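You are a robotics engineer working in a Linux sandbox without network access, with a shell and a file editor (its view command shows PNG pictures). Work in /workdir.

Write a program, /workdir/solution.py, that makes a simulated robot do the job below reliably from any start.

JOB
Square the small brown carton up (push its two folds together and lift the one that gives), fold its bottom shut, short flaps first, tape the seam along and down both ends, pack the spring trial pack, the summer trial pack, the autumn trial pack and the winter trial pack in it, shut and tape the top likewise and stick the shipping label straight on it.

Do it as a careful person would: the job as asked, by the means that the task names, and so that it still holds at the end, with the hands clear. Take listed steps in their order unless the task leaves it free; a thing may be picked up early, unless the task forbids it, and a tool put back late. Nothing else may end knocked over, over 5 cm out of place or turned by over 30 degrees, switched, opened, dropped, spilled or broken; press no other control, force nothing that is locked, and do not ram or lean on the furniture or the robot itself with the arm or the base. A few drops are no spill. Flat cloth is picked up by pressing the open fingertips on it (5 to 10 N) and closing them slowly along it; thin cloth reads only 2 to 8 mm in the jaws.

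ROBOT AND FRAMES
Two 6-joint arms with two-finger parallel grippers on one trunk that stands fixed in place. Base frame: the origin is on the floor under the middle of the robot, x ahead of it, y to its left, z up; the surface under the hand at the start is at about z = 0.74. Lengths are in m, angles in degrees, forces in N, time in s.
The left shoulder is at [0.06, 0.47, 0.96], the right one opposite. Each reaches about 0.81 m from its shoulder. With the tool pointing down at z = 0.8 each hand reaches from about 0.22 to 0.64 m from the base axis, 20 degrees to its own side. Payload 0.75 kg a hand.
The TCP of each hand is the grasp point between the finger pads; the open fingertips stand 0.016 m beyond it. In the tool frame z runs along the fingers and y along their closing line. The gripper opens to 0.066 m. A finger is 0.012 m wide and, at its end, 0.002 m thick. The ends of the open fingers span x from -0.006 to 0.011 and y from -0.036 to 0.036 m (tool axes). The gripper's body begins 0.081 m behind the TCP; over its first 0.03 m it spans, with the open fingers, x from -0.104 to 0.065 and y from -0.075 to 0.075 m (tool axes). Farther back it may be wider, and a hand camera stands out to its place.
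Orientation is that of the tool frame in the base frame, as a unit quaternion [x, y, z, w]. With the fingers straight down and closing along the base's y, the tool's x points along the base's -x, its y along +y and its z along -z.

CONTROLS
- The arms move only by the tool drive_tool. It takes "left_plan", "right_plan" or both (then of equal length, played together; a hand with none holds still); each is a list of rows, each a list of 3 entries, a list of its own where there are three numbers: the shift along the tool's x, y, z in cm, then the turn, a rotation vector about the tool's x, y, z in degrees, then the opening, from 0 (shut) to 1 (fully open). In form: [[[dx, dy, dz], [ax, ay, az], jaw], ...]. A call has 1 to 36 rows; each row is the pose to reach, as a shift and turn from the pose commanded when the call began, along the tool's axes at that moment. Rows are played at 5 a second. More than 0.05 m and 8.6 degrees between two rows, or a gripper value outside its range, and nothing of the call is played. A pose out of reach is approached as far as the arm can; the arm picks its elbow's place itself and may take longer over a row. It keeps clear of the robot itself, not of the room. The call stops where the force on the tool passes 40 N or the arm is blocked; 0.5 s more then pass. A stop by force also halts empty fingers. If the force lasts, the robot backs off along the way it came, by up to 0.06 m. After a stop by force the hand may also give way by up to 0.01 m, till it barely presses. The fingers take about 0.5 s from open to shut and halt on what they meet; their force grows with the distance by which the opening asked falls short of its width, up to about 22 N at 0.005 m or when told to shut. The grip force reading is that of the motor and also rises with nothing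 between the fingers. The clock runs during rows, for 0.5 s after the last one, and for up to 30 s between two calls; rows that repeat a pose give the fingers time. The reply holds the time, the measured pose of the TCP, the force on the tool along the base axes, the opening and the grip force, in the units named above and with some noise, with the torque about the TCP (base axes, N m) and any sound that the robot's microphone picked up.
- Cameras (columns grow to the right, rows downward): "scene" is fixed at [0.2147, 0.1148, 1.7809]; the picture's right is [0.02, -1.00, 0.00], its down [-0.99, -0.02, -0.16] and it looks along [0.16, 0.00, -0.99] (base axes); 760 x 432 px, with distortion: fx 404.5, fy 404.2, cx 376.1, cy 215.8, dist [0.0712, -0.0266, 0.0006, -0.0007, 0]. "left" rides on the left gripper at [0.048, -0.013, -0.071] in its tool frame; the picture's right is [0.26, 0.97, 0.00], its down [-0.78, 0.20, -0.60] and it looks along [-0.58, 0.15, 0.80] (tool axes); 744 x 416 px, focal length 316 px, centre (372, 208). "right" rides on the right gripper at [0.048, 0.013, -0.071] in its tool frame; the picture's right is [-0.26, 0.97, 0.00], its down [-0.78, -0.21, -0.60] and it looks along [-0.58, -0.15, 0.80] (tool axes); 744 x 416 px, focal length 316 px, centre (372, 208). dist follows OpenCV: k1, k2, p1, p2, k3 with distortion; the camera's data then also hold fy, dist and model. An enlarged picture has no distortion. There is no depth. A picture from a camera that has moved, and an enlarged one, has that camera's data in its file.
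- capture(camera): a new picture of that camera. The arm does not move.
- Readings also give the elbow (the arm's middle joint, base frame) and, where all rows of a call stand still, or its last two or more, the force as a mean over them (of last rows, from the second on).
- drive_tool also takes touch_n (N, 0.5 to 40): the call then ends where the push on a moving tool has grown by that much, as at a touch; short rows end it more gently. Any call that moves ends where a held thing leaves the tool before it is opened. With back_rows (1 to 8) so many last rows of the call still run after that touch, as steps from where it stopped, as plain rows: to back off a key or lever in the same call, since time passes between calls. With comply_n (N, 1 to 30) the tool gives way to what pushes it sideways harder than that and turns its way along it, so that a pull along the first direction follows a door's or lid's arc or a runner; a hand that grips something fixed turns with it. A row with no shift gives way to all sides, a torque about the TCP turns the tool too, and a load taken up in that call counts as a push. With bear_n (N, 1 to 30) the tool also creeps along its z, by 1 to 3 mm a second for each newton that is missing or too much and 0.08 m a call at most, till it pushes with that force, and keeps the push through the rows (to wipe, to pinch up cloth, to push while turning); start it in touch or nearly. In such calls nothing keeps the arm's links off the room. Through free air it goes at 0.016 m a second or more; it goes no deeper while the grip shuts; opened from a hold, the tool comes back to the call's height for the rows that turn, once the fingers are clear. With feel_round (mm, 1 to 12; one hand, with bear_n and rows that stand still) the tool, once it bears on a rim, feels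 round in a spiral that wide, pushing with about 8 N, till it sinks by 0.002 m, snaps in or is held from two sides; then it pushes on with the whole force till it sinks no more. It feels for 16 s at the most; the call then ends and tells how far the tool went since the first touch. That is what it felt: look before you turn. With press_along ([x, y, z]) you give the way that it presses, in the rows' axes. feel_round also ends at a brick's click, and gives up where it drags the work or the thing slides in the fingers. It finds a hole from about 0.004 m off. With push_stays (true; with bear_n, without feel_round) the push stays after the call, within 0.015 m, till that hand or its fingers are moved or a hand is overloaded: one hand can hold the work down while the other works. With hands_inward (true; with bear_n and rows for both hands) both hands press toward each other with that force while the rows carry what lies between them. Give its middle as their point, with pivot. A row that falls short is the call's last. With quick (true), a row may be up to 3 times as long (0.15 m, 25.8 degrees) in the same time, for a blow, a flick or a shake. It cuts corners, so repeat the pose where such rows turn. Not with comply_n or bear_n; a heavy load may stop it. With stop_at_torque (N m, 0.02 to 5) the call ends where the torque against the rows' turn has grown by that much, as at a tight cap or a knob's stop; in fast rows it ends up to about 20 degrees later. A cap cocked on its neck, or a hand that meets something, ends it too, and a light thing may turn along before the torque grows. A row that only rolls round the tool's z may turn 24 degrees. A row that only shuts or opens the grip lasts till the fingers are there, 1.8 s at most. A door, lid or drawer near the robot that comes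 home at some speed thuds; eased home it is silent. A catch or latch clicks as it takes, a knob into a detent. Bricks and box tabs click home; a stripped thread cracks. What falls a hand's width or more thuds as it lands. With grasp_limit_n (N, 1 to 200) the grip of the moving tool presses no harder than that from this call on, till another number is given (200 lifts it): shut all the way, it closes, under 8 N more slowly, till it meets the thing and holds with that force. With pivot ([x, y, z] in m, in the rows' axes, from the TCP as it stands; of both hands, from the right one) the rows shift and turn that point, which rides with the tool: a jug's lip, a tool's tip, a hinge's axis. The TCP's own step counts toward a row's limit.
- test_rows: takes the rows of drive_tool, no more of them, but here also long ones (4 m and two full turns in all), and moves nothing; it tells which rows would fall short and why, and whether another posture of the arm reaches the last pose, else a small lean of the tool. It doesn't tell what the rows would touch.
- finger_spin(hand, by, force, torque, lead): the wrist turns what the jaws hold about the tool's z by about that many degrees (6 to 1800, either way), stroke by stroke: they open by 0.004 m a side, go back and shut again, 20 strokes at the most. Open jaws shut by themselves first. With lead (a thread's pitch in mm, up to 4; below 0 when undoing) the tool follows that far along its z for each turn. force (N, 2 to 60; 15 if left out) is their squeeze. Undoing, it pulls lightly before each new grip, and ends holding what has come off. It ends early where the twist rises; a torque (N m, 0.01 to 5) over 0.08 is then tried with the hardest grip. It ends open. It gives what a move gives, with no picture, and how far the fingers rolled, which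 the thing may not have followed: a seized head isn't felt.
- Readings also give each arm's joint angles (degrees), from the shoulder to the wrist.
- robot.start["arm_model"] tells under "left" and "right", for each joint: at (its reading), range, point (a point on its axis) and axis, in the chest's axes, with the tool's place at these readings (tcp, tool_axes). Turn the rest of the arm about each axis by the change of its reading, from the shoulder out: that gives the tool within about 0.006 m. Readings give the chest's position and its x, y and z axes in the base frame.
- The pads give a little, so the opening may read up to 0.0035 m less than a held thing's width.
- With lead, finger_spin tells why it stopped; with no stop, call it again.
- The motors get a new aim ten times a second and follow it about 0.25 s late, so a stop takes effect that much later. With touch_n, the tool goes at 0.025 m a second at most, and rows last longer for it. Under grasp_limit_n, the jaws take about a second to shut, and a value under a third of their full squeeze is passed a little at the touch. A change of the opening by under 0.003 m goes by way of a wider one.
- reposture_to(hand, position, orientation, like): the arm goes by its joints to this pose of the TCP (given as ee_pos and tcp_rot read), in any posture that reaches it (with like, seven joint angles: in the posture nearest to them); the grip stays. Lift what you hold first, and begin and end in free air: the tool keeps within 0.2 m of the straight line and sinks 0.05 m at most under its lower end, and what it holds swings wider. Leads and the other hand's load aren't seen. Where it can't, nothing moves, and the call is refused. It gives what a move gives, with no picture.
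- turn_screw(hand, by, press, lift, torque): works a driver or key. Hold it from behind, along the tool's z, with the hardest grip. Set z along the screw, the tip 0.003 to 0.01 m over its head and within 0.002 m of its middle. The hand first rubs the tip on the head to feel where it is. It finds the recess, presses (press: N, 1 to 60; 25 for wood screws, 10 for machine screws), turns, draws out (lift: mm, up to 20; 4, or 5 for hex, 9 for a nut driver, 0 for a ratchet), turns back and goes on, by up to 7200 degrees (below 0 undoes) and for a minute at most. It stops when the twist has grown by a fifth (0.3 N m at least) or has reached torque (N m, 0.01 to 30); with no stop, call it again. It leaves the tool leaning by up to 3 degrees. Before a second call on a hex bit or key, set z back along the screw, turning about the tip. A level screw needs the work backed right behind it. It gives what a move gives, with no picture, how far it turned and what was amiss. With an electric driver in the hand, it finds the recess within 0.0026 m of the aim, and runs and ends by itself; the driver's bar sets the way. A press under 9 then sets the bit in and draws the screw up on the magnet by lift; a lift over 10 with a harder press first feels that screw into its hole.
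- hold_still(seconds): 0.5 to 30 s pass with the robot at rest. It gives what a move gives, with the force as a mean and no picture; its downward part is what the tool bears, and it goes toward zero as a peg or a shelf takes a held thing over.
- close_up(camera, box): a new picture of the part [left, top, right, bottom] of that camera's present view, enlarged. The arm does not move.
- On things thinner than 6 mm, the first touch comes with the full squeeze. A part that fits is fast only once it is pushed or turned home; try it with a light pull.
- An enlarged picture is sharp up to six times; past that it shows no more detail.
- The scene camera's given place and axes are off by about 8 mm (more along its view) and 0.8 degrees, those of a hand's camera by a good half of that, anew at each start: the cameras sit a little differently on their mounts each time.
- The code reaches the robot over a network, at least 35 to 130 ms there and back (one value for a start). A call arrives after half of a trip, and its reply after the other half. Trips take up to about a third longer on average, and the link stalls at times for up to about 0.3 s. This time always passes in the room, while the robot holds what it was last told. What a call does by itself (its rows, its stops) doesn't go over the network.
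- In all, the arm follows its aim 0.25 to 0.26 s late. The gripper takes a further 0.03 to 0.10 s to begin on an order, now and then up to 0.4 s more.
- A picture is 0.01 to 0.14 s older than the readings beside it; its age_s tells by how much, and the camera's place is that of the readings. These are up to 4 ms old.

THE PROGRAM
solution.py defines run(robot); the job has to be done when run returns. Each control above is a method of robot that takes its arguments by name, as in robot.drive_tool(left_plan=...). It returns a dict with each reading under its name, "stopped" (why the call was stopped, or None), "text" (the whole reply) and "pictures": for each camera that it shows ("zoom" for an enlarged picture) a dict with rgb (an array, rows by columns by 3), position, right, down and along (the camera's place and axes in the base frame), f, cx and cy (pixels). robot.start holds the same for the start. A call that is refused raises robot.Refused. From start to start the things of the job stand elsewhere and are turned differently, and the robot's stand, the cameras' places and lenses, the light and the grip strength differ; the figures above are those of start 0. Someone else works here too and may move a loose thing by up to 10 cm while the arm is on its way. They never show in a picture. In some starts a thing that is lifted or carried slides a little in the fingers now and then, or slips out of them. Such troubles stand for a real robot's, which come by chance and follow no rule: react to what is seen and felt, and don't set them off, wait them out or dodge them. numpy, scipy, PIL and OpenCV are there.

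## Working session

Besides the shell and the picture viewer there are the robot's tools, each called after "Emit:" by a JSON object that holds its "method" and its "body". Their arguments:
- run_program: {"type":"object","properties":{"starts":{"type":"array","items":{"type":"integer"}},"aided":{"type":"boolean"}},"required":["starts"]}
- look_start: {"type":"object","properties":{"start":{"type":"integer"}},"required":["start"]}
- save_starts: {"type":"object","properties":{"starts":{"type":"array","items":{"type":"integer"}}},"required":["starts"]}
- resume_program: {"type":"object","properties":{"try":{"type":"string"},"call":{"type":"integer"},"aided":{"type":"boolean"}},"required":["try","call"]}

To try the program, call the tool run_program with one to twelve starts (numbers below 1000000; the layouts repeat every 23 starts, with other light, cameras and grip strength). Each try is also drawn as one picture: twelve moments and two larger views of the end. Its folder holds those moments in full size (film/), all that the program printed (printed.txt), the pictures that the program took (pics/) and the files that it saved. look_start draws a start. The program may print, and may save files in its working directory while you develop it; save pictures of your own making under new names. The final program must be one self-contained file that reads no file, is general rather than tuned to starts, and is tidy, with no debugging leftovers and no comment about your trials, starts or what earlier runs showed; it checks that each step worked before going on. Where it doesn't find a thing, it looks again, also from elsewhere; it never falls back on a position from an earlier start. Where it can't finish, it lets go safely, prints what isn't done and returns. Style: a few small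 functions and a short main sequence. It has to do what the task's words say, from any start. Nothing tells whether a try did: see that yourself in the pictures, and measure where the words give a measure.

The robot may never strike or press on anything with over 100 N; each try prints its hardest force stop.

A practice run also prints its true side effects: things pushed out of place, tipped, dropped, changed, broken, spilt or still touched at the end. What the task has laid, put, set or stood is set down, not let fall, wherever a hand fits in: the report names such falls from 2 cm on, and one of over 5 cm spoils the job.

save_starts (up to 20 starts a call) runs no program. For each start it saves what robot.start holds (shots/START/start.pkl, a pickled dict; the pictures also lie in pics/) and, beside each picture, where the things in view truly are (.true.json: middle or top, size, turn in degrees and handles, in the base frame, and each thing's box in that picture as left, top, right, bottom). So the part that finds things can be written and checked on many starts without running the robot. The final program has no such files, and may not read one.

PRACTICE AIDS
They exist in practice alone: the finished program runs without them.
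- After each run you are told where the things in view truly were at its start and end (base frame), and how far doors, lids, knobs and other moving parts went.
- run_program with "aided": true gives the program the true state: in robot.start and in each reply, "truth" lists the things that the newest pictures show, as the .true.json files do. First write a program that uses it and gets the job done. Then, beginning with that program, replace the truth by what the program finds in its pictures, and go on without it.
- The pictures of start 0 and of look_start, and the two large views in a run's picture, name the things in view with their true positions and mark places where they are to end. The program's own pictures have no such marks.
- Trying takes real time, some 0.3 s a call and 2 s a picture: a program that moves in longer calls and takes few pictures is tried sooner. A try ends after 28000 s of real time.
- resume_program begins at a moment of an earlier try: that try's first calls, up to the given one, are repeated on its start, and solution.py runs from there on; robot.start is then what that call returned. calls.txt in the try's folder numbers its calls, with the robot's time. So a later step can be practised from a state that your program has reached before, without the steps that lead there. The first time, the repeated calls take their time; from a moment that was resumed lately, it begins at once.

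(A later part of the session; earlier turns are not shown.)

Emit:
{"method": "run_program", "body": {"starts": [275,276,277,278,279,280,281,282,283,284,285,286]}}

```text
start 275: the program ran to its end; ended at 1149 s after 674 calls; force stops 0; side effects: none; picture: runs/102_start275/film.png
truly, at the start (base frame, m): small brown carton middle [0.493, -0.029, 0.742], turned -99.0 degrees; spring trial pack middle [0.377, 0.303, 0.76], turned 144.0 degrees; small brown carton inside top [0.449, -0.022, 0.818], turned -99.0 degrees; summer trial pack middle [0.446, 0.153, 0.76], turned -72.0 degrees; autumn trial pack middle [0.476, 0.305, 0.76], turned 175.0 degrees; winter trial pack middle [0.621, 0.15, 0.76], turned -7.0 degrees; shipping label middle [0.575, 0.302, 0.815], turned -111.0 degrees; small brown carton front bottom flap middle [0.405, -0.014, 0.742], turned to 0.0 degrees (shut 90.0, open 0.0); small brown carton left bottom flap middle [0.415, 0.02, 0.748], turned to 0.0 degrees (shut 90.0, open 0.0); small brown carton back bottom flap middle [0.381, -0.162, 0.751], turned to 0.0 degrees (shut 90.0, open 0.0); small brown carton left wall middle [0.499, 0.006, 0.748], turned to 2.0 degrees (shut 90.0, open 0.0); small brown carton back wall middle [0.468, -0.177, 0.751], turned to 178.0 degrees (shut 90.0, open 0.0); small brown carton left top flap middle [0.582, -0.008, 0.748], turned to 0.0 degrees (shut 90.0, open 0.0); small brown carton front top flap middle [0.581, -0.044, 0.742], turned to 0.0 degrees (shut 90.0, open 0.0); small brown carton back top flap middle [0.556, -0.192, 0.751], turned to 0.0 degrees (shut 90.0, open 0.0); label feeder middle [0.6, 0.293, 0.777], turned -111.0 degrees
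truly, at the end (base frame, m): small brown carton middle [0.467, -0.093, 0.792], turned -46.0 degrees; winter trial pack middle [0.4, -0.072, 0.804], turned 44.0 degrees; shipping label middle [0.442, -0.137, 0.845], turned -140.0 degrees; small brown carton back top flap middle [0.384, -0.173, 0.843], turned to 89.7 degrees (shut 90.0, open 0.0); small brown carton back wall middle [0.357, -0.2, 0.792], turned to 90.2 degrees (shut 90.0, open 0.0); small brown carton right top flap middle [0.463, -0.199, 0.839], turned to 90.0 degrees (shut 90.0, open 0.0); small brown carton right wall middle [0.49, -0.227, 0.792], turned to 89.8 degrees (shut 90.0, open 0.0); small brown carton left top flap middle [0.36, -0.093, 0.839], turned to 90.0 degrees (shut 90.0, open 0.0); small brown carton front top flap middle [0.439, -0.119, 0.843], turned to 90.3 degrees (shut 90.0, open 0.0); red tape gun middle [0.549, -0.504, 0.769], turned 15.0 degrees; small brown carton left wall middle [0.333, -0.066, 0.792], turned to 89.8 degrees (shut 90.0, open 0.0)
truly, parts that move: small brown carton front bottom flap turns from 90 (shut) to 0 (open) degrees: 0 at the start, -1.5 to 90.3 on the way, 90 at the end; small brown carton left bottom flap turns from 90 (shut) to 0 (open) degrees: 0 at the start, -9.6 to 105.1 on the way, 89.7 at the end; small brown carton back bottom flap turns from 90 (shut) to 0 (open) degrees: 0 at the start, -1.5 to 90.3 on the way, 90 at the end; small brown carton left wall turns from 90 (shut) to 0 (open) degrees: 2 at the start, 2 to 135 on the way, 89.8 at the end; small brown carton back wall turns from 90 (shut) to 0 (open) degrees: 178 at the start, 45 to 178 on the way, 90.2 at the end; small brown carton left top flap turns from 90 (shut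) to 0 (open) degrees: 0 at the start, 0 to 95.4 on the way, 90 at the end; small brown carton front top flap turns from 90 (shut) to 0 (open) degrees: 0 at the start, -76.6 to 90.3 on the way, 90.3 at the end; small brown carton back top flap turns from 90 (shut) to 0 (open) degrees: 0 at the start, -3.3 to 90.3 on the way, 89.7 at the end
The label lies 3.2 degrees off the carton's length.

start 276: the program ran to its end; ended at 1062 s after 637 calls; force stops 0; side effects: none; picture: runs/102_start276/film.png
truly, at the start (base frame, m): small brown carton middle [0.422, -0.049, 0.742], turned -72.0 degrees; spring trial pack middle [0.416, 0.207, 0.76], turned 101.0 degrees; small brown carton inside top [0.38, -0.063, 0.818], turned -72.0 degrees; summer trial pack middle [0.287, 0.164, 0.76], turned -169.0 degrees; autumn trial pack middle [0.307, 0.321, 0.76], turned 146.0 degrees; winter trial pack middle [0.529, 0.353, 0.76], turned -103.0 degrees; shipping label middle [0.596, 0.231, 0.815], turned -95.0 degrees; small brown carton left bottom flap middle [0.33, -0.042, 0.748], turned to 0.0 degrees (shut 90.0, open 0.0); small brown carton front bottom flap middle [0.338, -0.077, 0.742], turned to 0.0 degrees (shut 90.0, open 0.0); small brown carton left wall middle [0.411, -0.015, 0.748], turned to 2.0 degrees (shut 90.0, open 0.0); small brown carton back bottom flap middle [0.385, -0.219, 0.751], turned to 0.0 degrees (shut 90.0, open 0.0); small brown carton left top flap middle [0.491, 0.011, 0.748], turned to 0.0 degrees (shut 90.0, open 0.0); small brown carton back wall middle [0.469, -0.191, 0.751], turned to 178.0 degrees (shut 90.0, open 0.0); small brown carton front top flap middle [0.506, -0.021, 0.742], turned to 0.0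 degrees (shut 90.0, open 0.0); small brown carton back top flap middle [0.553, -0.163, 0.751], turned to 0.0 degrees (shut 90.0, open 0.0); label feeder middle [0.622, 0.229, 0.777], turned -95.0 degrees
truly, at the end (base frame, m): small brown carton middle [0.432, -0.085, 0.792], turned -46.0 degrees; shipping label middle [0.398, -0.117, 0.845], turned -135.0 degrees; small brown carton back top flap middle [0.349, -0.165, 0.843], turned to 90.0 degrees (shut 90.0, open 0.0); small brown carton back wall middle [0.321, -0.192, 0.792], turned to 90.1 degrees (shut 90.0, open 0.0); small brown carton right top flap middle [0.428, -0.191, 0.839], turned to 90.0 degrees (shut 90.0, open 0.0); red tape gun middle [0.484, -0.414, 0.769], turned 23.0 degrees; small brown carton right wall middle [0.454, -0.219, 0.792], turned to 89.9 degrees (shut 90.0, open 0.0); small brown carton front top flap middle [0.404, -0.111, 0.843], turned to 90.3 degrees (shut 90.0, open 0.0); small brown carton left top flap middle [0.325, -0.086, 0.839], turned to 90.0 degrees (shut 90.0, open 0.0); small brown carton left wall middle [0.298, -0.058, 0.792], turned to 89.9 degrees (shut 90.0, open 0.0)
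truly, parts that move: small brown carton left bottom flap turns from 90 (shut) to 0 (open) degrees: 0 at the start, -10.9 to 104.1 on the way, 89.7 at the end; small brown carton front bottom flap turns from 90 (shut) to 0 (open) degrees: 0 at the start, -1.5 to 90.3 on the way, 90 at the end; small brown carton left wall turns from 90 (shut) to 0 (open) degrees: 2 at the start, 2 to 135 on the way, 89.9 at the end; small brown carton back bottom flap turns from 90 (shut) to 0 (open) degrees: 0 at the start, -1.5 to 90.3 on the way, 90 at the end; small brown carton left top flap turns from 90 (shut) to 0 (open) degrees: 0 at the start, 0 to 98.1 on the way, 90 at the end; small brown carton back wall turns from 90 (shut) to 0 (open) degrees: 178 at the start, 45 to 178 on the way, 90.1 at the end; small brown carton front top flap turns from 90 (shut) to 0 (open) degrees: 0 at the start, -42.4 to 90.3 on the way, 90.3 at the end; small brown carton back top flap turns from 90 (shut) to 0 (open) degrees: 0 at the start, -2.9 to 90.3 on the way, 90 at the end
pack: a finger has come down on the winter pack
The label lies 0.4 degrees off the carton's length.

start 277: the program ran to its end; ended at 897 s after 522 calls; force stops 0; side effects: none; picture: runs/102_start277/film.png
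truly, at the start (base frame, m): small brown carton middle [0.471, -0.083, 0.742], turned -66.0 degrees; spring trial pack middle [0.389, 0.313, 0.76], turned -138.0 degrees; small brown carton inside top [0.43, -0.101, 0.818], turned -66.0 degrees; summer trial pack middle [0.411, 0.158, 0.76], turned 133.0 degrees; autumn trial pack middle [0.486, 0.291, 0.76], turned -173.0 degrees; winter trial pack middle [0.525, 0.174, 0.76], turned -89.0 degrees; shipping label middle [0.652, 0.165, 0.815], turned -118.0 degrees; small brown carton left bottom flap middle [0.379, -0.085, 0.748], turned to 0.0 degrees (shut 90.0, open 0.0); small brown carton front bottom flap middle [0.389, -0.119, 0.742], turned to 0.0 degrees (shut 90.0, open 0.0); small brown carton left wall middle [0.456, -0.051, 0.748], turned to 2.0 degrees (shut 90.0, open 0.0); small brown carton left top flap middle [0.534, -0.017, 0.748], turned to 0.0 degrees (shut 90.0, open 0.0); small brown carton back bottom flap middle [0.449, -0.256, 0.751], turned to 0.0 degrees (shut 90.0, open 0.0); small brown carton front top flap middle [0.552, -0.047, 0.742], turned to 0.0 degrees (shut 90.0, open 0.0); small brown carton back wall middle [0.531, -0.22, 0.751], turned to 178.0 degrees (shut 90.0, open 0.0); small brown carton back top flap middle [0.612, -0.184, 0.751], turned to 0.0 degrees (shut 90.0, open 0.0); label feeder middle [0.675, 0.153, 0.777], turned -118.0 degrees
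truly, at the end (base frame, m): small brown carton middle [0.429, 0.04, 0.792], turned -84.0 degrees; spring trial pack middle [0.364, -0.033, 0.767], turned 7.0 degrees; small brown carton inside top [0.353, 0.032, 0.748], turned -84.0 degrees; summer trial pack middle [0.355, 0.078, 0.767], turned 5.0 degrees; autumn trial pack middle [0.37, -0.031, 0.807], turned 7.0 degrees; winter trial pack middle [0.359, 0.086, 0.815], turned 95.0 degrees; shipping label middle [0.652, 0.165, 0.815], turned -118.0 degrees; small brown carton left wall middle [0.341, 0.143, 0.792], turned to 89.4 degrees (shut 90.0, open 0.0); small brown carton left top flap middle [0.346, 0.105, 0.842], turned to 85.4 degrees (shut 90.0, open 0.0); red tape gun middle [0.52, -0.567, 0.767], turned 56.0 degrees; small brown carton right wall middle [0.365, -0.08, 0.792], turned to 89.4 degrees (shut 90.0, open 0.0); small brown carton back top flap middle [0.298, 0.025, 0.875], turned to 34.5 degrees (shut 90.0, open 0.0); small brown carton right top flap middle [0.361, -0.042, 0.842], turned to 85.9 degrees (shut 90.0, open 0.0); small brown carton left bottom flap middle [0.346, 0.105, 0.745], turned to 89.6 degrees (shut 90.0, open 0.0); small brown carton front top flap middle [0.409, 0.038, 0.876], turned to 31.8 degrees (shut 90.0, open 0.0)
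truly, parts that move: small brown carton left bottom flap turns from 90 (shut) to 0 (open) degrees: 0 at the start, -12.9 to 103.8 on the way, 89.6 at the end; small brown carton front bottom flap turns from 90 (shut) to 0 (open) degrees: 0 at the start, -1.5 to 90.3 on the way, 89.9 at the end; small brown carton left wall turns from 90 (shut) to 0 (open) degrees: 2 at the start, 2 to 130.8 on the way, 89.4 at the end; small brown carton left top flap turns from 90 (shut) to 0 (open) degrees: 0 at the start, -0.1 to 88.8 on the way, 85.4 at the end; small brown carton back bottom flap turns from 90 (shut) to 0 (open) degrees: 0 at the start, -3.7 to 90.3 on the way, 89.9 at the end; small brown carton front top flap turns from 90 (shut) to 0 (open) degrees: 0 at the start, -51.4 to 76.3 on the way, 31.8 at the end; small brown carton back wall turns from 90 (shut) to 0 (open) degrees: 178 at the start, 49.2 to 178 on the way, 90.6 at the end; small brown carton back top flap turns from 90 (shut) to 0 (open) degrees: 0 at the start, -2.7 to 69.6 on the way, 34.5 at the end
set aside: the winter pack has slipped out of the fingers
tape seam: the tape gun has slipped out of the fingers
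tape seam: the tape gun is not seen
tape seam: the tape gun is not seen
tape seam: the tape gun is not seen
tape seam: the tape gun is not seen

start 278: the program ran to its end; ended at 1027 s after 608 calls; force stops 0; side effects: none; picture: runs/102_start278/film.png
truly, at the start (base frame, m): small brown carton middle [0.4, -0.045, 0.742], turned -90.0 degrees; spring trial pack middle [0.426, 0.154, 0.76], turned 113.0 degrees; small brown carton inside top [0.355, -0.045, 0.818], turned -90.0 degrees; summer trial pack middle [0.271, 0.159, 0.76], turned -18.0 degrees; autumn trial pack middle [0.437, 0.348, 0.76], turned -51.0 degrees; winter trial pack middle [0.578, 0.106, 0.76], turned -167.0 degrees; shipping label middle [0.555, 0.23, 0.815], turned -90.0 degrees; small brown carton left bottom flap middle [0.315, -0.01, 0.748], turned to 0.0 degrees (shut 90.0, open 0.0); small brown carton left wall middle [0.4, -0.01, 0.748], turned to 2.0 degrees (shut 90.0, open 0.0); small brown carton front bottom flap middle [0.311, -0.045, 0.742], turned to 0.0 degrees (shut 90.0, open 0.0); small brown carton left top flap middle [0.485, -0.01, 0.748], turned to 0.0 degrees (shut 90.0, open 0.0); small brown carton back bottom flap middle [0.311, -0.195, 0.751], turned to 0.0 degrees (shut 90.0, open 0.0); small brown carton front top flap middle [0.489, -0.045, 0.742], turned to 0.0 degrees (shut 90.0, open 0.0); small brown carton back wall middle [0.4, -0.195, 0.751], turned to 178.0 degrees (shut 90.0, open 0.0); label feeder middle [0.581, 0.23, 0.777], turned -90.0 degrees; small brown carton back top flap middle [0.489, -0.195, 0.751], turned to 0.0 degrees (shut 90.0, open 0.0)
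truly, at the end (base frame, m): small brown carton middle [0.428, -0.089, 0.792], turned -47.0 degrees; shipping label middle [0.398, -0.126, 0.845], turned -136.0 degrees; red tape gun middle [0.42, -0.471, 0.769], turned 14.0 degrees; small brown carton back top flap middle [0.344, -0.168, 0.843], turned to 89.8 degrees (shut 90.0, open 0.0); small brown carton back wall middle [0.316, -0.194, 0.792], turned to 90.3 degrees (shut 90.0, open 0.0); small brown carton right top flap middle [0.422, -0.196, 0.839], turned to 90.0 degrees (shut 90.0, open 0.0); small brown carton right wall middle [0.448, -0.224, 0.792], turned to 89.7 degrees (shut 90.0, open 0.0); small brown carton front top flap middle [0.4, -0.115, 0.843], turned to 90.3 degrees (shut 90.0, open 0.0); small brown carton left top flap middle [0.322, -0.088, 0.839], turned to 90.0 degrees (shut 90.0, open 0.0); small brown carton back bottom flap middle [0.344, -0.168, 0.742], turned to 90.0 degrees (shut 90.0, open 0.0); small brown carton left wall middle [0.296, -0.06, 0.792], turned to 89.7 degrees (shut 90.0, open 0.0)
truly, parts that move: small brown carton left bottom flap turns from 90 (shut) to 0 (open) degrees: 0 at the start, -6.8 to 104.4 on the way, 89.7 at the end; small brown carton left wall turns from 90 (shut) to 0 (open) degrees: 2 at the start, 2 to 135 on the way, 89.7 at the end; small brown carton front bottom flap turns from 90 (shut) to 0 (open) degrees: 0 at the start, -1.5 to 90.3 on the way, 90 at the end; small brown carton left top flap turns from 90 (shut) to 0 (open) degrees: 0 at the start, 0 to 98 on the way, 90 at the end; small brown carton back bottom flap turns from 90 (shut) to 0 (open) degrees: 0 at the start, -1.5 to 90.3 on the way, 90 at the end; small brown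 carton front top flap turns from 90 (shut) to 0 (open) degrees: 0 at the start, -50.1 to 90.3 on the way, 90.3 at the end; small brown carton back wall turns from 90 (shut) to 0 (open) degrees: 178 at the start, 45 to 178 on the way, 90.3 at the end; small brown carton back top flap turns from 90 (shut) to 0 (open) degrees: 0 at the start, -3.9 to 90.3 on the way, 89.8 at the end
The label lies 1.2 degrees off the carton's length.

start 279: the program ran to its end; ended at 1129 s after 620 calls; force stops 0; side effects: none; picture: runs/102_start279/film.png
truly, at the start (base frame, m): small brown carton middle [0.499, -0.096, 0.742], turned -93.0 degrees; spring trial pack middle [0.444, 0.108, 0.76], turned -13.0 degrees; small brown carton inside top [0.454, -0.094, 0.818], turned -93.0 degrees; summer trial pack middle [0.333, 0.234, 0.76], turned -126.0 degrees; autumn trial pack middle [0.416, 0.394, 0.76], turned -137.0 degrees; winter trial pack middle [0.555, 0.07, 0.76], turned 83.0 degrees; shipping label middle [0.565, 0.259, 0.815], turned -80.0 degrees; label feeder middle [0.59, 0.264, 0.777], turned -80.0 degrees; small brown carton left bottom flap middle [0.416, -0.056, 0.748], turned to 0.0 degrees (shut 90.0, open 0.0); small brown carton front bottom flap middle [0.41, -0.091, 0.742], turned to 0.0 degrees (shut 90.0, open 0.0); small brown carton back bottom flap middle [0.402, -0.241, 0.751], turned to 0.0 degrees (shut 90.0, open 0.0); small brown carton left wall middle [0.5, -0.061, 0.748], turned to 2.0 degrees (shut 90.0, open 0.0); small brown carton back wall middle [0.491, -0.245, 0.751], turned to 178.0 degrees (shut 90.0, open 0.0); small brown carton left top flap middle [0.585, -0.065, 0.748], turned to 0.0 degrees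 (shut 90.0, open 0.0)
truly, at the end (base frame, m): small brown carton middle [0.432, -0.093, 0.792], turned -47.0 degrees; shipping label middle [0.398, -0.13, 0.845], turned -137.0 degrees; red tape gun middle [0.457, -0.477, 0.769], turned 29.0 degrees; small brown carton back wall middle [0.321, -0.199, 0.792], turned to 90.4 degrees (shut 90.0, open 0.0); small brown carton back top flap middle [0.348, -0.173, 0.843], turned to 89.8 degrees (shut 90.0, open 0.0); small brown carton right top flap middle [0.427, -0.2, 0.839], turned to 90.0 degrees (shut 90.0, open 0.0); label feeder middle [0.59, 0.264, 0.777], turned -80.0 degrees; small brown carton right wall middle [0.453, -0.228, 0.792], turned to 89.6 degrees (shut 90.0, open 0.0)
truly, parts that move: small brown carton left bottom flap turns from 90 (shut) to 0 (open) degrees: 0 at the start, -7.3 to 104.6 on the way, 89.7 at the end; small brown carton front bottom flap turns from 90 (shut) to 0 (open) degrees: 0 at the start, 0 to 90.3 on the way, 90 at the end; small brown carton back bottom flap turns from 90 (shut) to 0 (open) degrees: 0 at the start, 0 to 90.3 on the way, 90 at the end; small brown carton left wall turns from 90 (shut) to 0 (open) degrees: 2 at the start, 2 to 135 on the way, 89.6 at the end; small brown carton back wall turns from 90 (shut) to 0 (open) degrees: 178 at the start, 45 to 178 on the way, 90.4 at the end; small brown carton left top flap turns from 90 (shut) to 0 (open) degrees: 0 at the start, 0 to 98 on the way, 90 at the end; small brown carton front top flap turns from 90 (shut) to 0 (open) degrees: 0 at the start, -45.6 to 90.3 on the way, 90.3 at the end; small brown carton back top flap turns from 90 (shut) to 0 (open) degrees: 0 at the start, -3.2 to 90.3 on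 the way, 89.8 at the end
The label lies 0.1 degrees off the carton's length.

start 280: the program ran to its end; ended at 558 s after 313 calls; force stops 0; side effects: none; picture: runs/102_start280/film.png
truly, at the start (base frame, m): small brown carton middle [0.45, -0.101, 0.742], turned -91.0 degrees; spring trial pack middle [0.393, 0.392, 0.76], turned 35.0 degrees; small brown carton inside top [0.406, -0.1, 0.818], turned -91.0 degrees; summer trial pack middle [0.362, 0.263, 0.76], turned -177.0 degrees; autumn trial pack middle [0.472, 0.203, 0.76], turned 2.0 degrees; winter trial pack middle [0.36, 0.132, 0.76], turned -140.0 degrees; shipping label middle [0.604, 0.239, 0.815], turned -70.0 degrees; small brown carton left bottom flap middle [0.366, -0.064, 0.748], turned to 0.0 degrees (shut 90.0, open 0.0); small brown carton front bottom flap middle [0.361, -0.099, 0.742], turned to 0.0 degrees (shut 90.0, open 0.0); small brown carton left wall middle [0.451, -0.066, 0.748], turned to 2.0 degrees (shut 90.0, open 0.0); small brown carton left top flap middle [0.536, -0.067, 0.748], turned to 0.0 degrees (shut 90.0, open 0.0); small brown carton front top flap middle [0.539, -0.102, 0.742], turned to 0.0 degrees (shut 90.0, open 0.0); small brown carton back bottom flap middle [0.359, -0.249, 0.751], turned to 0.0 degrees (shut 90.0, open 0.0); small brown carton back wall middle [0.448, -0.251, 0.751], turned to 178.0 degrees (shut 90.0, open 0.0); small brown carton back top flap middle [0.537, -0.252, 0.751], turned to 0.0 degrees (shut 90.0, open 0.0); label feeder middle [0.629, 0.248, 0.777], turned -70.0 degrees
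truly, at the end (base frame, m): small brown carton middle [0.286, -0.181, 0.866], turned -53.0 degrees; spring trial pack middle [0.393, 0.392, 0.76], turned 35.0 degrees; small brown carton inside top [0.347, -0.134, 0.911], turned -53.0 degrees; summer trial pack middle [0.362, 0.263, 0.76], turned -177.0 degrees; autumn trial pack middle [0.533, 0.413, 0.76], turned 89.0 degrees; winter trial pack middle [0.471, 0.276, 0.76], turned -120.0 degrees; shipping label middle [0.604, 0.239, 0.815], turned -70.0 degrees; small brown carton right wall middle [0.415, -0.224, 0.866], turned to 89.4 degrees (shut 90.0, open 0.0); small brown carton right bottom flap middle [0.392, -0.193, 0.915], turned to 87.5 degrees (shut 90.0, open 0.0); small brown carton front bottom flap middle [0.31, -0.162, 0.94], turned to 52.3 degrees (shut 90.0, open 0.0); small brown carton front top flap middle [0.286, -0.18, 0.778], turned to 1.4 degrees (shut 90.0, open 0.0)
truly, parts that move: small brown carton left bottom flap turns from 90 (shut) to 0 (open) degrees: 0 at the start, -9.5 to 105.1 on the way, 87.5 at the end; small brown carton front bottom flap turns from 90 (shut) to 0 (open) degrees: 0 at the start, -1 to 90.3 on the way, 52.3 at the end; small brown carton left wall turns from 90 (shut) to 0 (open) degrees: 2 at the start, 2 to 135 on the way, 89.4 at the end; small brown carton left top flap turns from 90 (shut) to 0 (open) degrees: 0 at the start, 0 to 6.7 on the way, 1.1 at the end; small brown carton front top flap turns from 90 (shut) to 0 (open) degrees: 0 at the start, -4.1 to 6.9 on the way, 1.4 at the end; small brown carton back bottom flap turns from 90 (shut) to 0 (open) degrees: 0 at the start, -1.5 to 90.3 on the way, 51.9 at the end; small brown carton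 back wall turns from 90 (shut) to 0 (open) degrees: 178 at the start, 45 to 178 on the way, 90.6 at the end; small brown carton back top flap turns from 90 (shut) to 0 (open) degrees: 0 at the start, -3.7 to 0 on the way, -3.7 at the end
tape seam: the tape gun has slipped out of the fingers
tape seam: the tape gun is not seen
tape seam: the tape gun is not seen
tape seam: the tape gun is not seen
tape seam: the tape gun is not seen

start 281: the program ran to its end; ended at 1021 s after 622 calls; force stops 0; side effects: none; picture: runs/102_start281/film.png
truly, at the start (base frame, m): spring trial pack middle [0.301, 0.263, 0.76], turned -143.0 degrees; small brown carton inside top [0.284, -0.083, 0.818], turned -71.0 degrees; summer trial pack middle [0.338, 0.142, 0.76], turned 25.0 degrees; autumn trial pack middle [0.481, 0.297, 0.76], turned -169.0 degrees; winter trial pack middle [0.476, 0.159, 0.76], turned -125.0 degrees; shipping label middle [0.625, 0.184, 0.815], turned -80.0 degrees; small brown carton left wall middle [0.315, -0.035, 0.748], turned to 2.0 degrees (shut 90.0, open 0.0); small brown carton left bottom flap middle [0.235, -0.063, 0.748], turned to 0.0 degrees (shut 90.0, open 0.0); small brown carton front bottom flap middle [0.242, -0.097, 0.742], turned to 0.0 degrees (shut 90.0, open 0.0); small brown carton left top flap middle [0.395, -0.008, 0.748], turned to 0.0 degrees (shut 90.0, open 0.0); small brown carton front top flap middle [0.41, -0.04, 0.742], turned to 0.0 degrees (shut 90.0, open 0.0); small brown carton back wall middle [0.375, -0.211, 0.751], turned to 178.0 degrees (shut 90.0, open 0.0); small brown carton back bottom flap middle [0.291, -0.239, 0.751], turned to 0.0 degrees (shut 90.0, open 0.0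); small brown carton back top flap middle [0.459, -0.182, 0.751], turned to 0.0 degrees (shut 90.0, open 0.0); label feeder middle [0.651, 0.188, 0.777], turned -80.0 degrees
truly, at the end (base frame, m): small brown carton middle [0.433, -0.09, 0.792], turned -48.0 degrees; shipping label middle [0.397, -0.13, 0.845], turned -138.0 degrees; small brown carton back top flap middle [0.348, -0.168, 0.843], turned to 89.8 degrees (shut 90.0, open 0.0); small brown carton back wall middle [0.32, -0.194, 0.792], turned to 90.3 degrees (shut 90.0, open 0.0); small brown carton right top flap middle [0.426, -0.197, 0.839], turned to 90.0 degrees (shut 90.0, open 0.0); red tape gun middle [0.469, -0.473, 0.769], turned 15.0 degrees; small brown carton right wall middle [0.451, -0.225, 0.792], turned to 89.7 degrees (shut 90.0, open 0.0); small brown carton front top flap middle [0.405, -0.116, 0.843], turned to 90.3 degrees (shut 90.0, open 0.0); small brown carton left top flap middle [0.327, -0.088, 0.839], turned to 90.0 degrees (shut 90.0, open 0.0); small brown carton left wall middle [0.301, -0.059, 0.792], turned to 89.7 degrees (shut 90.0, open 0.0)
truly, parts that move: small brown carton left wall turns from 90 (shut) to 0 (open) degrees: 2 at the start, 2 to 135 on the way, 89.7 at the end; small brown carton left bottom flap turns from 90 (shut) to 0 (open) degrees: 0 at the start, -7.5 to 104.8 on the way, 89.7 at the end; small brown carton front bottom flap turns from 90 (shut) to 0 (open) degrees: 0 at the start, 0 to 90.3 on the way, 90 at the end; small brown carton left top flap turns from 90 (shut) to 0 (open) degrees: 0 at the start, 0 to 98 on the way, 90 at the end; small brown carton front top flap turns from 90 (shut) to 0 (open) degrees: 0 at the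 start, -51 to 90.3 on the way, 90.3 at the end; small brown carton back wall turns from 90 (shut) to 0 (open) degrees: 178 at the start, 45 to 178 on the way, 90.3 at the end; small brown carton back bottom flap turns from 90 (shut) to 0 (open) degrees: 0 at the start, 0 to 90.3 on the way, 90 at the end; small brown carton back top flap turns from 90 (shut) to 0 (open) degrees: 0 at the start, -3.9 to 90.3 on the way, 89.8 at the end
The label lies 0.3 degrees off the carton's length.

start 282: the program ran to its end; ended at 1132 s after 660 calls; force stops 0; side effects: none; picture: runs/102_start282/film.png
truly, at the start (base frame, m): spring trial pack middle [0.427, 0.173, 0.76], turned -177.0 degrees; small brown carton inside top [0.343, -0.099, 0.818], turned -74.0 degrees; summer trial pack middle [0.408, 0.336, 0.76], turned 13.0 degrees; autumn trial pack middle [0.638, 0.08, 0.76], turned 27.0 degrees; winter trial pack middle [0.313, 0.116, 0.76], turned -51.0 degrees; shipping label middle [0.603, 0.214, 0.815], turned -80.0 degrees; small brown carton left wall middle [0.376, -0.053, 0.748], turned to 2.0 degrees (shut 90.0, open 0.0); small brown carton left bottom flap middle [0.294, -0.077, 0.748], turned to 0.0 degrees (shut 90.0, open 0.0); small brown carton front bottom flap middle [0.301, -0.112, 0.742], turned to 0.0 degrees (shut 90.0, open 0.0); small brown carton left top flap middle [0.457, -0.029, 0.748], turned to 0.0 degrees (shut 90.0, open 0.0); small brown carton front top flap middle [0.471, -0.062, 0.742], turned to 0.0 degrees (shut 90.0, open 0.0); small brown carton back wall middle [0.428, -0.231, 0.751], turned to 178.0 degrees (shut 90.0, open 0.0); small brown carton back bottom flap middle [0.343, -0.256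, 0.751], turned to 0.0 degrees (shut 90.0, open 0.0); small brown carton back top flap middle [0.513, -0.206, 0.751], turned to 0.0 degrees (shut 90.0, open 0.0); label feeder middle [0.628, 0.219, 0.777], turned -80.0 degrees; red tape gun middle [0.461, -0.432, 0.769], turned -2.0 degrees
truly, at the end (base frame, m): small brown carton middle [0.431, -0.089, 0.792], turned -47.0 degrees; shipping label middle [0.404, -0.125, 0.845], turned -136.0 degrees; small brown carton back top flap middle [0.347, -0.169, 0.843], turned to 89.9 degrees (shut 90.0, open 0.0); red tape gun middle [0.444, -0.421, 0.769], turned 24.0 degrees; small brown carton back wall middle [0.319, -0.195, 0.792], turned to 90.4 degrees (shut 90.0, open 0.0); small brown carton right top flap middle [0.425, -0.196, 0.839], turned to 90.0 degrees (shut 90.0, open 0.0); small brown carton right wall middle [0.452, -0.224, 0.792], turned to 89.6 degrees (shut 90.0, open 0.0); small brown carton front top flap middle [0.403, -0.116, 0.843], turned to 90.3 degrees (shut 90.0, open 0.0); small brown carton left top flap middle [0.325, -0.088, 0.839], turned to 90.0 degrees (shut 90.0, open 0.0); small brown carton left wall middle [0.299, -0.061, 0.792], turned to 89.6 degrees (shut 90.0, open 0.0); small brown carton left bottom flap middle [0.325, -0.088, 0.745], turned to 89.7 degrees (shut 90.0, open 0.0)
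truly, parts that move: small brown carton left wall turns from 90 (shut) to 0 (open) degrees: 2 at the start, 2 to 135 on the way, 89.6 at the end; small brown carton left bottom flap turns from 90 (shut) to 0 (open) degrees: 0 at the start, -7.7 to 104.9 on the way, 89.7 at the end; small brown carton front bottom flap turns from 90 (shut) to 0 (open) degrees: 0 at the start, 0 to 90.3 on the way, 90 at the end; small brown carton left top flap turns from 90 (shut) to 0 (open) degrees: 0 at the start, 0 to 98 on the way, 90 at the end; small brown carton front top flap turns from 90 (shut) to 0 (open) degrees: 0 at the start, -52 to 90.3 on the way, 90.3 at the end; small brown carton back wall turns from 90 (shut) to 0 (open) degrees: 178 at the start, 45 to 178 on the way, 90.4 at the end; small brown carton back bottom flap turns from 90 (shut) to 0 (open) degrees: 0 at the start, 0 to 90.3 on the way, 90 at the end; small brown carton back top flap turns from 90 (shut) to 0 (open) degrees: 0 at the start, -4.8 to 90.3 on the way, 89.9 at the end
set aside: the autumn pack has slipped out of the fingers
tape seam: the tape gun has slipped out of the fingers
The label lies 0.1 degrees off the carton's length.

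start 283: the program ran to its end; ended at 1027 s after 605 calls; force stops 0; side effects: none; picture: runs/102_start283/film.png
truly, at the start (base frame, m): spring trial pack middle [0.311, 0.347, 0.76], turned 128.0 degrees; small brown carton inside top [0.425, -0.056, 0.818], turned -105.0 degrees; summer trial pack middle [0.331, 0.203, 0.76], turned -8.0 degrees; autumn trial pack middle [0.447, 0.322, 0.76], turned 62.0 degrees; winter trial pack middle [0.427, 0.15, 0.76], turned 38.0 degrees; shipping label middle [0.555, 0.23, 0.815], turned -90.0 degrees; small brown carton left bottom flap middle [0.394, -0.011, 0.748], turned to 0.0 degrees (shut 90.0, open 0.0); small brown carton front bottom flap middle [0.382, -0.044, 0.742], turned to 0.0 degrees (shut 90.0, open 0.0); small brown carton left wall middle [0.477, -0.033, 0.748], turned to 2.0 degrees (shut 90.0, open 0.0); small brown carton back bottom flap middle [0.344, -0.189, 0.751], turned to 0.0 degrees (shut 90.0, open 0.0); small brown carton back wall middle [0.43, -0.212, 0.751], turned to 178.0 degrees (shut 90.0, open 0.0); label feeder middle [0.581, 0.23, 0.777], turned -90.0 degrees; small brown carton left top flap middle [0.559, -0.054, 0.748], turned to 0.0 degrees (shut 90.0, open 0.0); small brown carton front top flap middle [0.554, -0.089, 0.742], turned to 0.0 degrees (shut 90.0, open 0.0); small brown carton back top flap middle [0.516, -0.234, 0.751], turned to 0.0 degrees (shut 90.0, open 0.0)
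truly, at the end (base frame, m): small brown carton middle [0.434, -0.085, 0.792], turned -47.0 degrees; shipping label middle [0.402, -0.125, 0.845], turned -138.0 degrees; red tape gun middle [0.421, -0.473, 0.769], turned 11.0 degrees; small brown carton back top flap middle [0.351, -0.165, 0.843], turned to 90.0 degrees (shut 90.0, open 0.0); small brown carton back wall middle [0.323, -0.191, 0.792], turned to 90.5 degrees (shut 90.0, open 0.0); small brown carton right top flap middle [0.429, -0.192, 0.839], turned to 90.0 degrees (shut 90.0, open 0.0); small brown carton right wall middle [0.456, -0.219, 0.792], turned to 89.5 degrees (shut 90.0, open 0.0); small brown carton front top flap middle [0.407, -0.111, 0.843], turned to 90.3 degrees (shut 90.0, open 0.0); small brown carton left top flap middle [0.328, -0.084, 0.839], turned to 90.0 degrees (shut 90.0, open 0.0); small brown carton left wall middle [0.302, -0.057, 0.792], turned to 89.5 degrees (shut 90.0, open 0.0)
truly, parts that move: small brown carton left bottom flap turns from 90 (shut) to 0 (open) degrees: 0 at the start, -4.9 to 105.2 on the way, 89.7 at the end; small brown carton front bottom flap turns from 90 (shut) to 0 (open) degrees: 0 at the start, 0 to 90.3 on the way, 90 at the end; small brown carton left wall turns from 90 (shut) to 0 (open) degrees: 2 at the start, 2 to 135 on the way, 89.5 at the end; small brown carton back bottom flap turns from 90 (shut) to 0 (open) degrees: 0 at the start, 0 to 90.3 on the way, 90 at the end; small brown carton back wall turns from 90 (shut) to 0 (open) degrees: 178 at the start, 45 to 178 on the way, 90.5 at the end; small brown carton left top flap turns from 90 (shut) to 0 (open) degrees: 0 at the start, 0 to 98 on the way, 90 at the end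; small brown carton front top flap turns from 90 (shut) to 0 (open) degrees: 0 at the start, -52.1 to 90.3 on the way, 90.3 at the end; small brown carton back top flap turns from 90 (shut) to 0 (open) degrees: 0 at the start, -4.8 to 90.3 on the way, 90 at the end
The label lies 0.5 degrees off the carton's length.

start 284: the program ran to its end; ended at 1096 s after 633 calls; force stops 1, the hardest at 40 N; side effects: none; picture: runs/102_start284/film.png
truly, at the start (base frame, m): spring trial pack middle [0.454, 0.326, 0.76], turned 140.0 degrees; small brown carton inside top [0.362, -0.111, 0.818], turned -81.0 degrees; summer trial pack middle [0.339, 0.374, 0.76], turned -25.0 degrees; autumn trial pack middle [0.433, 0.16, 0.76], turned 52.0 degrees; winter trial pack middle [0.583, 0.166, 0.76], turned 120.0 degrees; shipping label middle [0.575, 0.329, 0.815], turned -117.0 degrees; label feeder middle [0.599, 0.317, 0.777], turned -117.0 degrees; small brown carton left bottom flap middle [0.316, -0.083, 0.748], turned to 0.0 degrees (shut 90.0, open 0.0); small brown carton front bottom flap middle [0.318, -0.118, 0.742], turned to 0.0 degrees (shut 90.0, open 0.0); small brown carton left wall middle [0.4, -0.069, 0.748], turned to 2.0 degrees (shut 90.0, open 0.0); small brown carton left top flap middle [0.484, -0.055, 0.748], turned to 0.0 degrees (shut 90.0, open 0.0); small brown carton front top flap middle [0.493, -0.089, 0.742], turned to 0.0 degrees (shut 90.0, open 0.0); small brown carton back bottom flap middle [0.342, -0.266, 0.751], turned to 0.0 degrees (shut 90.0, open 0.0); small brown carton back wall middle [0.43, -0.252, 0.751], turned to 178.0 degrees (shut 90.0, open 0.0)
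truly, at the end (base frame, m): small brown carton middle [0.428, -0.084, 0.792], turned -47.0 degrees; shipping label middle [0.394, -0.124, 0.846], turned -137.0 degrees; small brown carton back wall middle [0.317, -0.19, 0.792], turned to 90.5 degrees (shut 90.0, open 0.0); label feeder middle [0.598, 0.317, 0.777], turned -117.0 degrees; small brown carton back top flap middle [0.345, -0.164, 0.843], turned to 89.6 degrees (shut 90.0, open 0.0); small brown carton right top flap middle [0.423, -0.191, 0.839], turned to 90.0 degrees (shut 90.0, open 0.0)
truly, parts that move: small brown carton left bottom flap turns from 90 (shut) to 0 (open) degrees: 0 at the start, -7.5 to 105 on the way, 89.7 at the end; small brown carton front bottom flap turns from 90 (shut) to 0 (open) degrees: 0 at the start, -0.2 to 90.3 on the way, 90 at the end; small brown carton left wall turns from 90 (shut) to 0 (open) degrees: 2 at the start, 2 to 135 on the way, 89.5 at the end; small brown carton left top flap turns from 90 (shut) to 0 (open) degrees: 0 at the start, 0 to 98.1 on the way, 90 at the end; small brown carton front top flap turns from 90 (shut) to 0 (open) degrees: 0 at the start, -49.8 to 90.3 on the way, 90.3 at the end; small brown carton back bottom flap turns from 90 (shut) to 0 (open) degrees: 0 at the start, -0.6 to 90.3 on the way, 90 at the end; small brown carton back wall turns from 90 (shut) to 0 (open) degrees: 178 at the start, 45 to 178 on the way, 90.5 at the end; small brown carton back top flap turns from 90 (shut) to 0 (open) degrees: 0 at the start, -4 to 90.3 on the way, 89.6 at the end
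pack: a finger has come down on the summer pack
fold flaps: stopped in row 15 (right hand): the force on the tool passed its limit at 40 N (the readings are from after the stop); the commanded pose is now the measured one
The label lies 0.2 degrees off the carton's length.

start 285: the program ran to its end; ended at 1013 s after 596 calls; force stops 0; side effects: none; picture: runs/102_start285/film.png
truly, at the start (base frame, m): spring trial pack middle [0.322, 0.327, 0.76], turned 33.0 degrees; small brown carton inside top [0.291, -0.086, 0.818], turned -77.0 degrees; summer trial pack middle [0.318, 0.205, 0.76], turned 76.0 degrees; autumn trial pack middle [0.445, 0.356, 0.76], turned 1.0 degrees; winter trial pack middle [0.443, 0.155, 0.76], turned -104.0 degrees; shipping label middle [0.588, 0.224, 0.815], turned -79.0 degrees; small brown carton left wall middle [0.327, -0.042, 0.748], turned to 2.0 degrees (shut 90.0, open 0.0); small brown carton left bottom flap middle [0.244, -0.061, 0.748], turned to 0.0 degrees (shut 90.0, open 0.0); small brown carton front bottom flap middle [0.248, -0.096, 0.742], turned to 0.0 degrees (shut 90.0, open 0.0); small brown carton left top flap middle [0.409, -0.022, 0.748], turned to 0.0 degrees (shut 90.0, open 0.0); small brown carton front top flap middle [0.421, -0.055, 0.742], turned to 0.0 degrees (shut 90.0, open 0.0); small brown carton back wall middle [0.37, -0.221, 0.751], turned to 178.0 degrees (shut 90.0, open 0.0); small brown carton back bottom flap middle [0.283, -0.242, 0.751], turned to 0.0 degrees (shut 90.0, open 0.0); small brown carton back top flap middle [0.456, -0.201, 0.751], turned to 0.0 degrees (shut 90.0, open 0.0); label feeder middle [0.614, 0.229, 0.777], turned -79.0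 degrees
truly, at the end (base frame, m): small brown carton middle [0.437, -0.091, 0.792], turned -47.0 degrees; shipping label middle [0.407, -0.13, 0.845], turned -138.0 degrees; small brown carton back top flap middle [0.354, -0.171, 0.843], turned to 89.9 degrees (shut 90.0, open 0.0); small brown carton back wall middle [0.326, -0.196, 0.792], turned to 91.0 degrees (shut 90.0, open 0.0); small brown carton right top flap middle [0.431, -0.198, 0.839], turned to 90.0 degrees (shut 90.0, open 0.0); small brown carton right wall middle [0.457, -0.226, 0.792], turned to 89.0 degrees (shut 90.0, open 0.0); red tape gun middle [0.524, -0.443, 0.769], turned 20.0 degrees; small brown carton front top flap middle [0.409, -0.117, 0.843], turned to 90.3 degrees (shut 90.0, open 0.0); small brown carton left top flap middle [0.332, -0.089, 0.839], turned to 90.0 degrees (shut 90.0, open 0.0); small brown carton left wall middle [0.306, -0.061, 0.792], turned to 89.0 degrees (shut 90.0, open 0.0)
truly, parts that move: small brown carton left wall turns from 90 (shut) to 0 (open) degrees: 2 at the start, 2 to 135 on the way, 89 at the end; small brown carton left bottom flap turns from 90 (shut) to 0 (open) degrees: 0 at the start, -6.8 to 104.6 on the way, 89.7 at the end; small brown carton front bottom flap turns from 90 (shut) to 0 (open) degrees: 0 at the start, 0 to 90.3 on the way, 90 at the end; small brown carton left top flap turns from 90 (shut) to 0 (open) degrees: 0 at the start, 0 to 98 on the way, 90 at the end; small brown carton front top flap turns from 90 (shut) to 0 (open) degrees: 0 at the start, -53.5 to 90.3 on the way, 90.3 at the end; small brown carton back wall turns from 90 (shut) to 0 (open) degrees: 178 at the start, 45 to 178 on the way, 91 at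 the end; small brown carton back bottom flap turns from 90 (shut) to 0 (open) degrees: 0 at the start, 0 to 90.3 on the way, 90 at the end; small brown carton back top flap turns from 90 (shut) to 0 (open) degrees: 0 at the start, -4.7 to 90.3 on the way, 89.9 at the end
The label lies 0.3 degrees off the carton's length.

start 286: the program ran to its end; ended at 1066 s after 621 calls; force stops 1, the hardest at 40 N; side effects: none; picture: runs/102_start286/film.png
truly, at the start (base frame, m): spring trial pack middle [0.246, 0.255, 0.76], turned -58.0 degrees; small brown carton inside top [0.272, -0.116, 0.818], turned -56.0 degrees; summer trial pack middle [0.389, 0.41, 0.76], turned -66.0 degrees; autumn trial pack middle [0.405, 0.235, 0.76], turned -62.0 degrees; winter trial pack middle [0.312, 0.11, 0.76], turned -147.0 degrees; shipping label middle [0.526, 0.193, 0.815], turned -108.0 degrees; label feeder middle [0.551, 0.185, 0.777], turned -108.0 degrees; small brown carton left wall middle [0.289, -0.062, 0.748], turned to 2.0 degrees (shut 90.0, open 0.0); small brown carton left top flap middle [0.36, -0.015, 0.748], turned to 0.0 degrees (shut 90.0, open 0.0); small brown carton front top flap middle [0.383, -0.042, 0.742], turned to 0.0 degrees (shut 90.0, open 0.0); small brown carton left bottom flap middle [0.218, -0.109, 0.748], turned to 0.0 degrees (shut 90.0, open 0.0); small brown carton front bottom flap middle [0.235, -0.14, 0.742], turned to 0.0 degrees (shut 90.0, open 0.0); small brown carton back wall middle [0.392, -0.216, 0.751], turned to 178.0 degrees (shut 90.0, open 0.0); small brown carton back top flap middle [0.466, -0.167, 0.751], turned to 0.0 degrees (shut 90.0, open 0.0); small brown carton back bottom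 flap middle [0.318, -0.265, 0.751], turned to 0.0 degrees (shut 90.0, open 0.0)
truly, at the end (base frame, m): small brown carton middle [0.438, -0.081, 0.792], turned -46.0 degrees; shipping label middle [0.41, -0.121, 0.845], turned -135.0 degrees; red tape gun middle [0.432, -0.418, 0.769], turned 23.0 degrees; small brown carton back top flap middle [0.357, -0.164, 0.843], turned to 89.7 degrees (shut 90.0, open 0.0); small brown carton back wall middle [0.33, -0.191, 0.792], turned to 90.9 degrees (shut 90.0, open 0.0); small brown carton right top flap middle [0.435, -0.189, 0.839], turned to 90.0 degrees (shut 90.0, open 0.0); small brown carton right wall middle [0.462, -0.216, 0.792], turned to 89.1 degrees (shut 90.0, open 0.0); small brown carton front top flap middle [0.411, -0.108, 0.843], turned to 90.3 degrees (shut 90.0, open 0.0); small brown carton left top flap middle [0.333, -0.083, 0.839], turned to 90.0 degrees (shut 90.0, open 0.0); small brown carton left wall middle [0.306, -0.056, 0.792], turned to 89.1 degrees (shut 90.0, open 0.0); label feeder middle [0.551, 0.185, 0.777], turned -108.0 degrees
truly, parts that move: small brown carton left wall turns from 90 (shut) to 0 (open) degrees: 2 at the start, 2 to 135 on the way, 89.1 at the end; small brown carton left top flap turns from 90 (shut) to 0 (open) degrees: 0 at the start, 0 to 98.2 on the way, 90 at the end; small brown carton front top flap turns from 90 (shut) to 0 (open) degrees: 0 at the start, -64.5 to 90.3 on the way, 90.3 at the end; small brown carton left bottom flap turns from 90 (shut) to 0 (open) degrees: 0 at the start, -7.2 to 105.7 on the way, 89.7 at the end; small brown carton front bottom flap turns from 90 (shut) to 0 (open) degrees: 0 at the start, 0 to 90.3 on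 the way, 90 at the end; small brown carton back wall turns from 90 (shut) to 0 (open) degrees: 178 at the start, 45 to 178 on the way, 90.9 at the end; small brown carton back top flap turns from 90 (shut) to 0 (open) degrees: 0 at the start, -4.4 to 90.3 on the way, 89.7 at the end; small brown carton back bottom flap turns from 90 (shut) to 0 (open) degrees: 0 at the start, -0.3 to 90.3 on the way, 90 at the end
pack: the spring pack is not between the fingers
fold flaps: stopped in row 14 (right hand): the force on the tool passed its limit at 40 N (the readings are from after the stop); the commanded pose is now the measured one
The label lies 0.3 degrees off the carton's length.
```

```bash
cd /workdir; for r in runs/102_*; do echo $r; grep -E 'PRINT|GAVE|CRASH|FINISHED' $r/log.txt | cut -c1-200; done; python3 tmp/w3.py 102 | cut -c1-180
```

```text
runs/102_start275
PRINT The label lies 3.2 degrees off the carton's length.
FINISHED call 674 t 1148.5
runs/102_start276
PRINT pack: a finger has come down on the winter pack
PRINT The label lies 0.4 degrees off the carton's length.
FINISHED call 637 t 1061.2
runs/102_start277
PRINT set aside: the winter pack has slipped out of the fingers
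PRINT tape seam: the tape gun has slipped out of the fingers
PRINT tape seam: the tape gun is not seen
PRINT tape seam: the tape gun is not seen
PRINT tape seam: the tape gun is not seen
PRINT tape seam: the tape gun is not seen
GAVE UP taping the top the tape gun is not seen
runs/102_start278
PRINT The label lies 1.2 degrees off the carton's length.
FINISHED call 608 t 1026.7
runs/102_start279
PRINT The label lies 0.1 degrees off the carton's length.
FINISHED call 620 t 1128.4
runs/102_start280
PRINT tape seam: the tape gun has slipped out of the fingers
PRINT tape seam: the tape gun is not seen
PRINT tape seam: the tape gun is not seen
PRINT tape seam: the tape gun is not seen
PRINT tape seam: the tape gun is not seen
GAVE UP taping the bottom the tape gun is not seen
runs/102_start281
PRINT The label lies 0.3 degrees off the carton's length.
FINISHED call 622 t 1020.4
runs/102_start282
PRINT set aside: the autumn pack has slipped out of the fingers
PRINT tape seam: the tape gun has slipped out of the fingers
PRINT The label lies 0.1 degrees off the carton's length.
FINISHED call 660 t 1131.5
runs/102_start283
PRINT The label lies 0.5 degrees off the carton's length.
FINISHED call 605 t 1026.3
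runs/102_start284
PRINT pack: a finger has come down on the summer pack
PRINT fold flaps: stopped in row 15 (right hand): the force on the tool passed its limit at 40 N (the readings are from after the stop); the commanded pose is now the measured one
PRINT The label lies 0.2 degrees off the carton's length.
FINISHED call 633 t 1094.9
runs/102_start285
PRINT The label lies 0.3 degrees off the carton's length.
FINISHED call 596 t 1012.0
runs/102_start286
PRINT pack: the spring pack is not between the fingers
PRINT fold flaps: stopped in row 14 (right hand): the force on the tool passed its limit at 40 N (the readings are from after the stop); the commanded pose is now the measured one
PRINT The label lies 0.3 degrees off the carton's length.
FINISHED call 621 t 1065.8
275 
  bottom
     #274 R ..r.r..rr(u109 F7) T ..r.rr.r.r.r.r.r.rr.r L rr...r.r.s l###########################..... r#########################.......
  top
     #564 R r.srr..r.r(u110 F7) T ..r.rr.r.r..rrr..rr.r L r.....rsr.s l################################ r################################
276 
  bottom
     #245 R ..r..r..r(u108 F7) T ..r.rr.r.r.r.rr.r.r.r L r....r.r.s l..###########################... r############################....
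  top
     #526 R rrsrr.r.r.(u108 F7) T ..r.rr.r.r.r.r.rr.r.r L r.....rsr.+s l.....######################..... r################################
277 
  bottom
     #241 R ...rr..r.(u108 F6)+ T ..r.rr.r.r.r.r.r.r.rr L rr....r.rs !tape gun has slippe l############################.... r###########################.....
  top !tape gun is not see !tape gun is not see !tape gun is not see !tape gun is not see
278 
  bottom
     #240 R ...rr..r.(u109 F7) T r.rr.r.r.r.r.r.rr.r.r L rr...r..rs l###########################..... r#########################.......
  top
     #499 R r.rsr.r..r(u111 F8) T r.rr.r.r.r.rr.r.r.r.r L r.....rsr.s l.######################......... r################################
279 
  bottom
     #256 R ..rr.r..r(u106 F7) T ..r.rr.r.r.r.r.rr.r.r L r.r.r...rs l###########################..... r#######################.........
  top
     #512 R rrsrr.r..r(u107 F7) T ..r.r.rr.r.r.r.r.rr.r L r......rsrs l##########################...... r################################
280 
  bottom !tape gun has slippe !tape gun is not see !tape gun is not see !tape gun is not see !tape gun is not see
281 
  bottom
     #252 R ...rr.r..(u108 F7)+ T ..rr.r.r.r.r.rr.r.r.r L r.....r..s l##############################.. r##########################......
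  top
     #515 R r.rsrr.r..(u109 F7) T r.rr.r.r.r.r.rr.r.r.r L r.....rsr.+s l############################.... r################################
282 
  bottom
     #266 R ..rr..r.r(u108 F7) T ..r.rr.r.r.r.r.r.rr.r L r......r.s l.#########################...... r##########################......
  top !tape gun has slippe
     #554 R rrsrr..r.r(u108 F7) T ..rr.r.r.r.r.rr..rr.r L r.....rsr.s l...####################......... r################################
283 
  bottom
     #243 R ..rr..r.r(u108 F7) T ..rr.r.r.r.r.rr.r.r.r L r.....r..s l#############################... r#########################.......
  top
     #496 R rrsrr..r.r(u108 F7) T ..rr.r.r.r.r.rr.r.r.r L r.....rsr.s l###########################..... r################################
284 
  bottom
     #235 R ..rr..r.r(u105 F6) T ..r.rr.r.r.r.r.r.rr.r L r.....r..s l##########################...... r#########################.......
  top
     #521 R r.rsrr.r..(u103 F7)+ T ..r.rr.r.r.r.r.rr.r.r L r.....rsr.+s l..############################.. r################################
285 
  bottom
     #239 R ...rr.r..(u110 F7) T r.rr.r.r.r.r.r.rr.r.r L r.r.r..r.s l##########################...... r########################........
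  top
     #488 R r.rsrr..r.(u112 F8) T r.r.rr.r.r.r.r.rr.r.r L r......rsrs l.########################....... r################################
286 
  bottom
     #216 R ....rr..r(u111 F7)+ T ..rr.r.r.r.r.r.r.rr.r L r.....r..s l###########################..... r##########################......
  top
     #512 R r.rsrr..r.(u105 F7) T r.rr.r.r.r.r.r.rr.r.r L r.....rsr.+s l########################........ r################################
```

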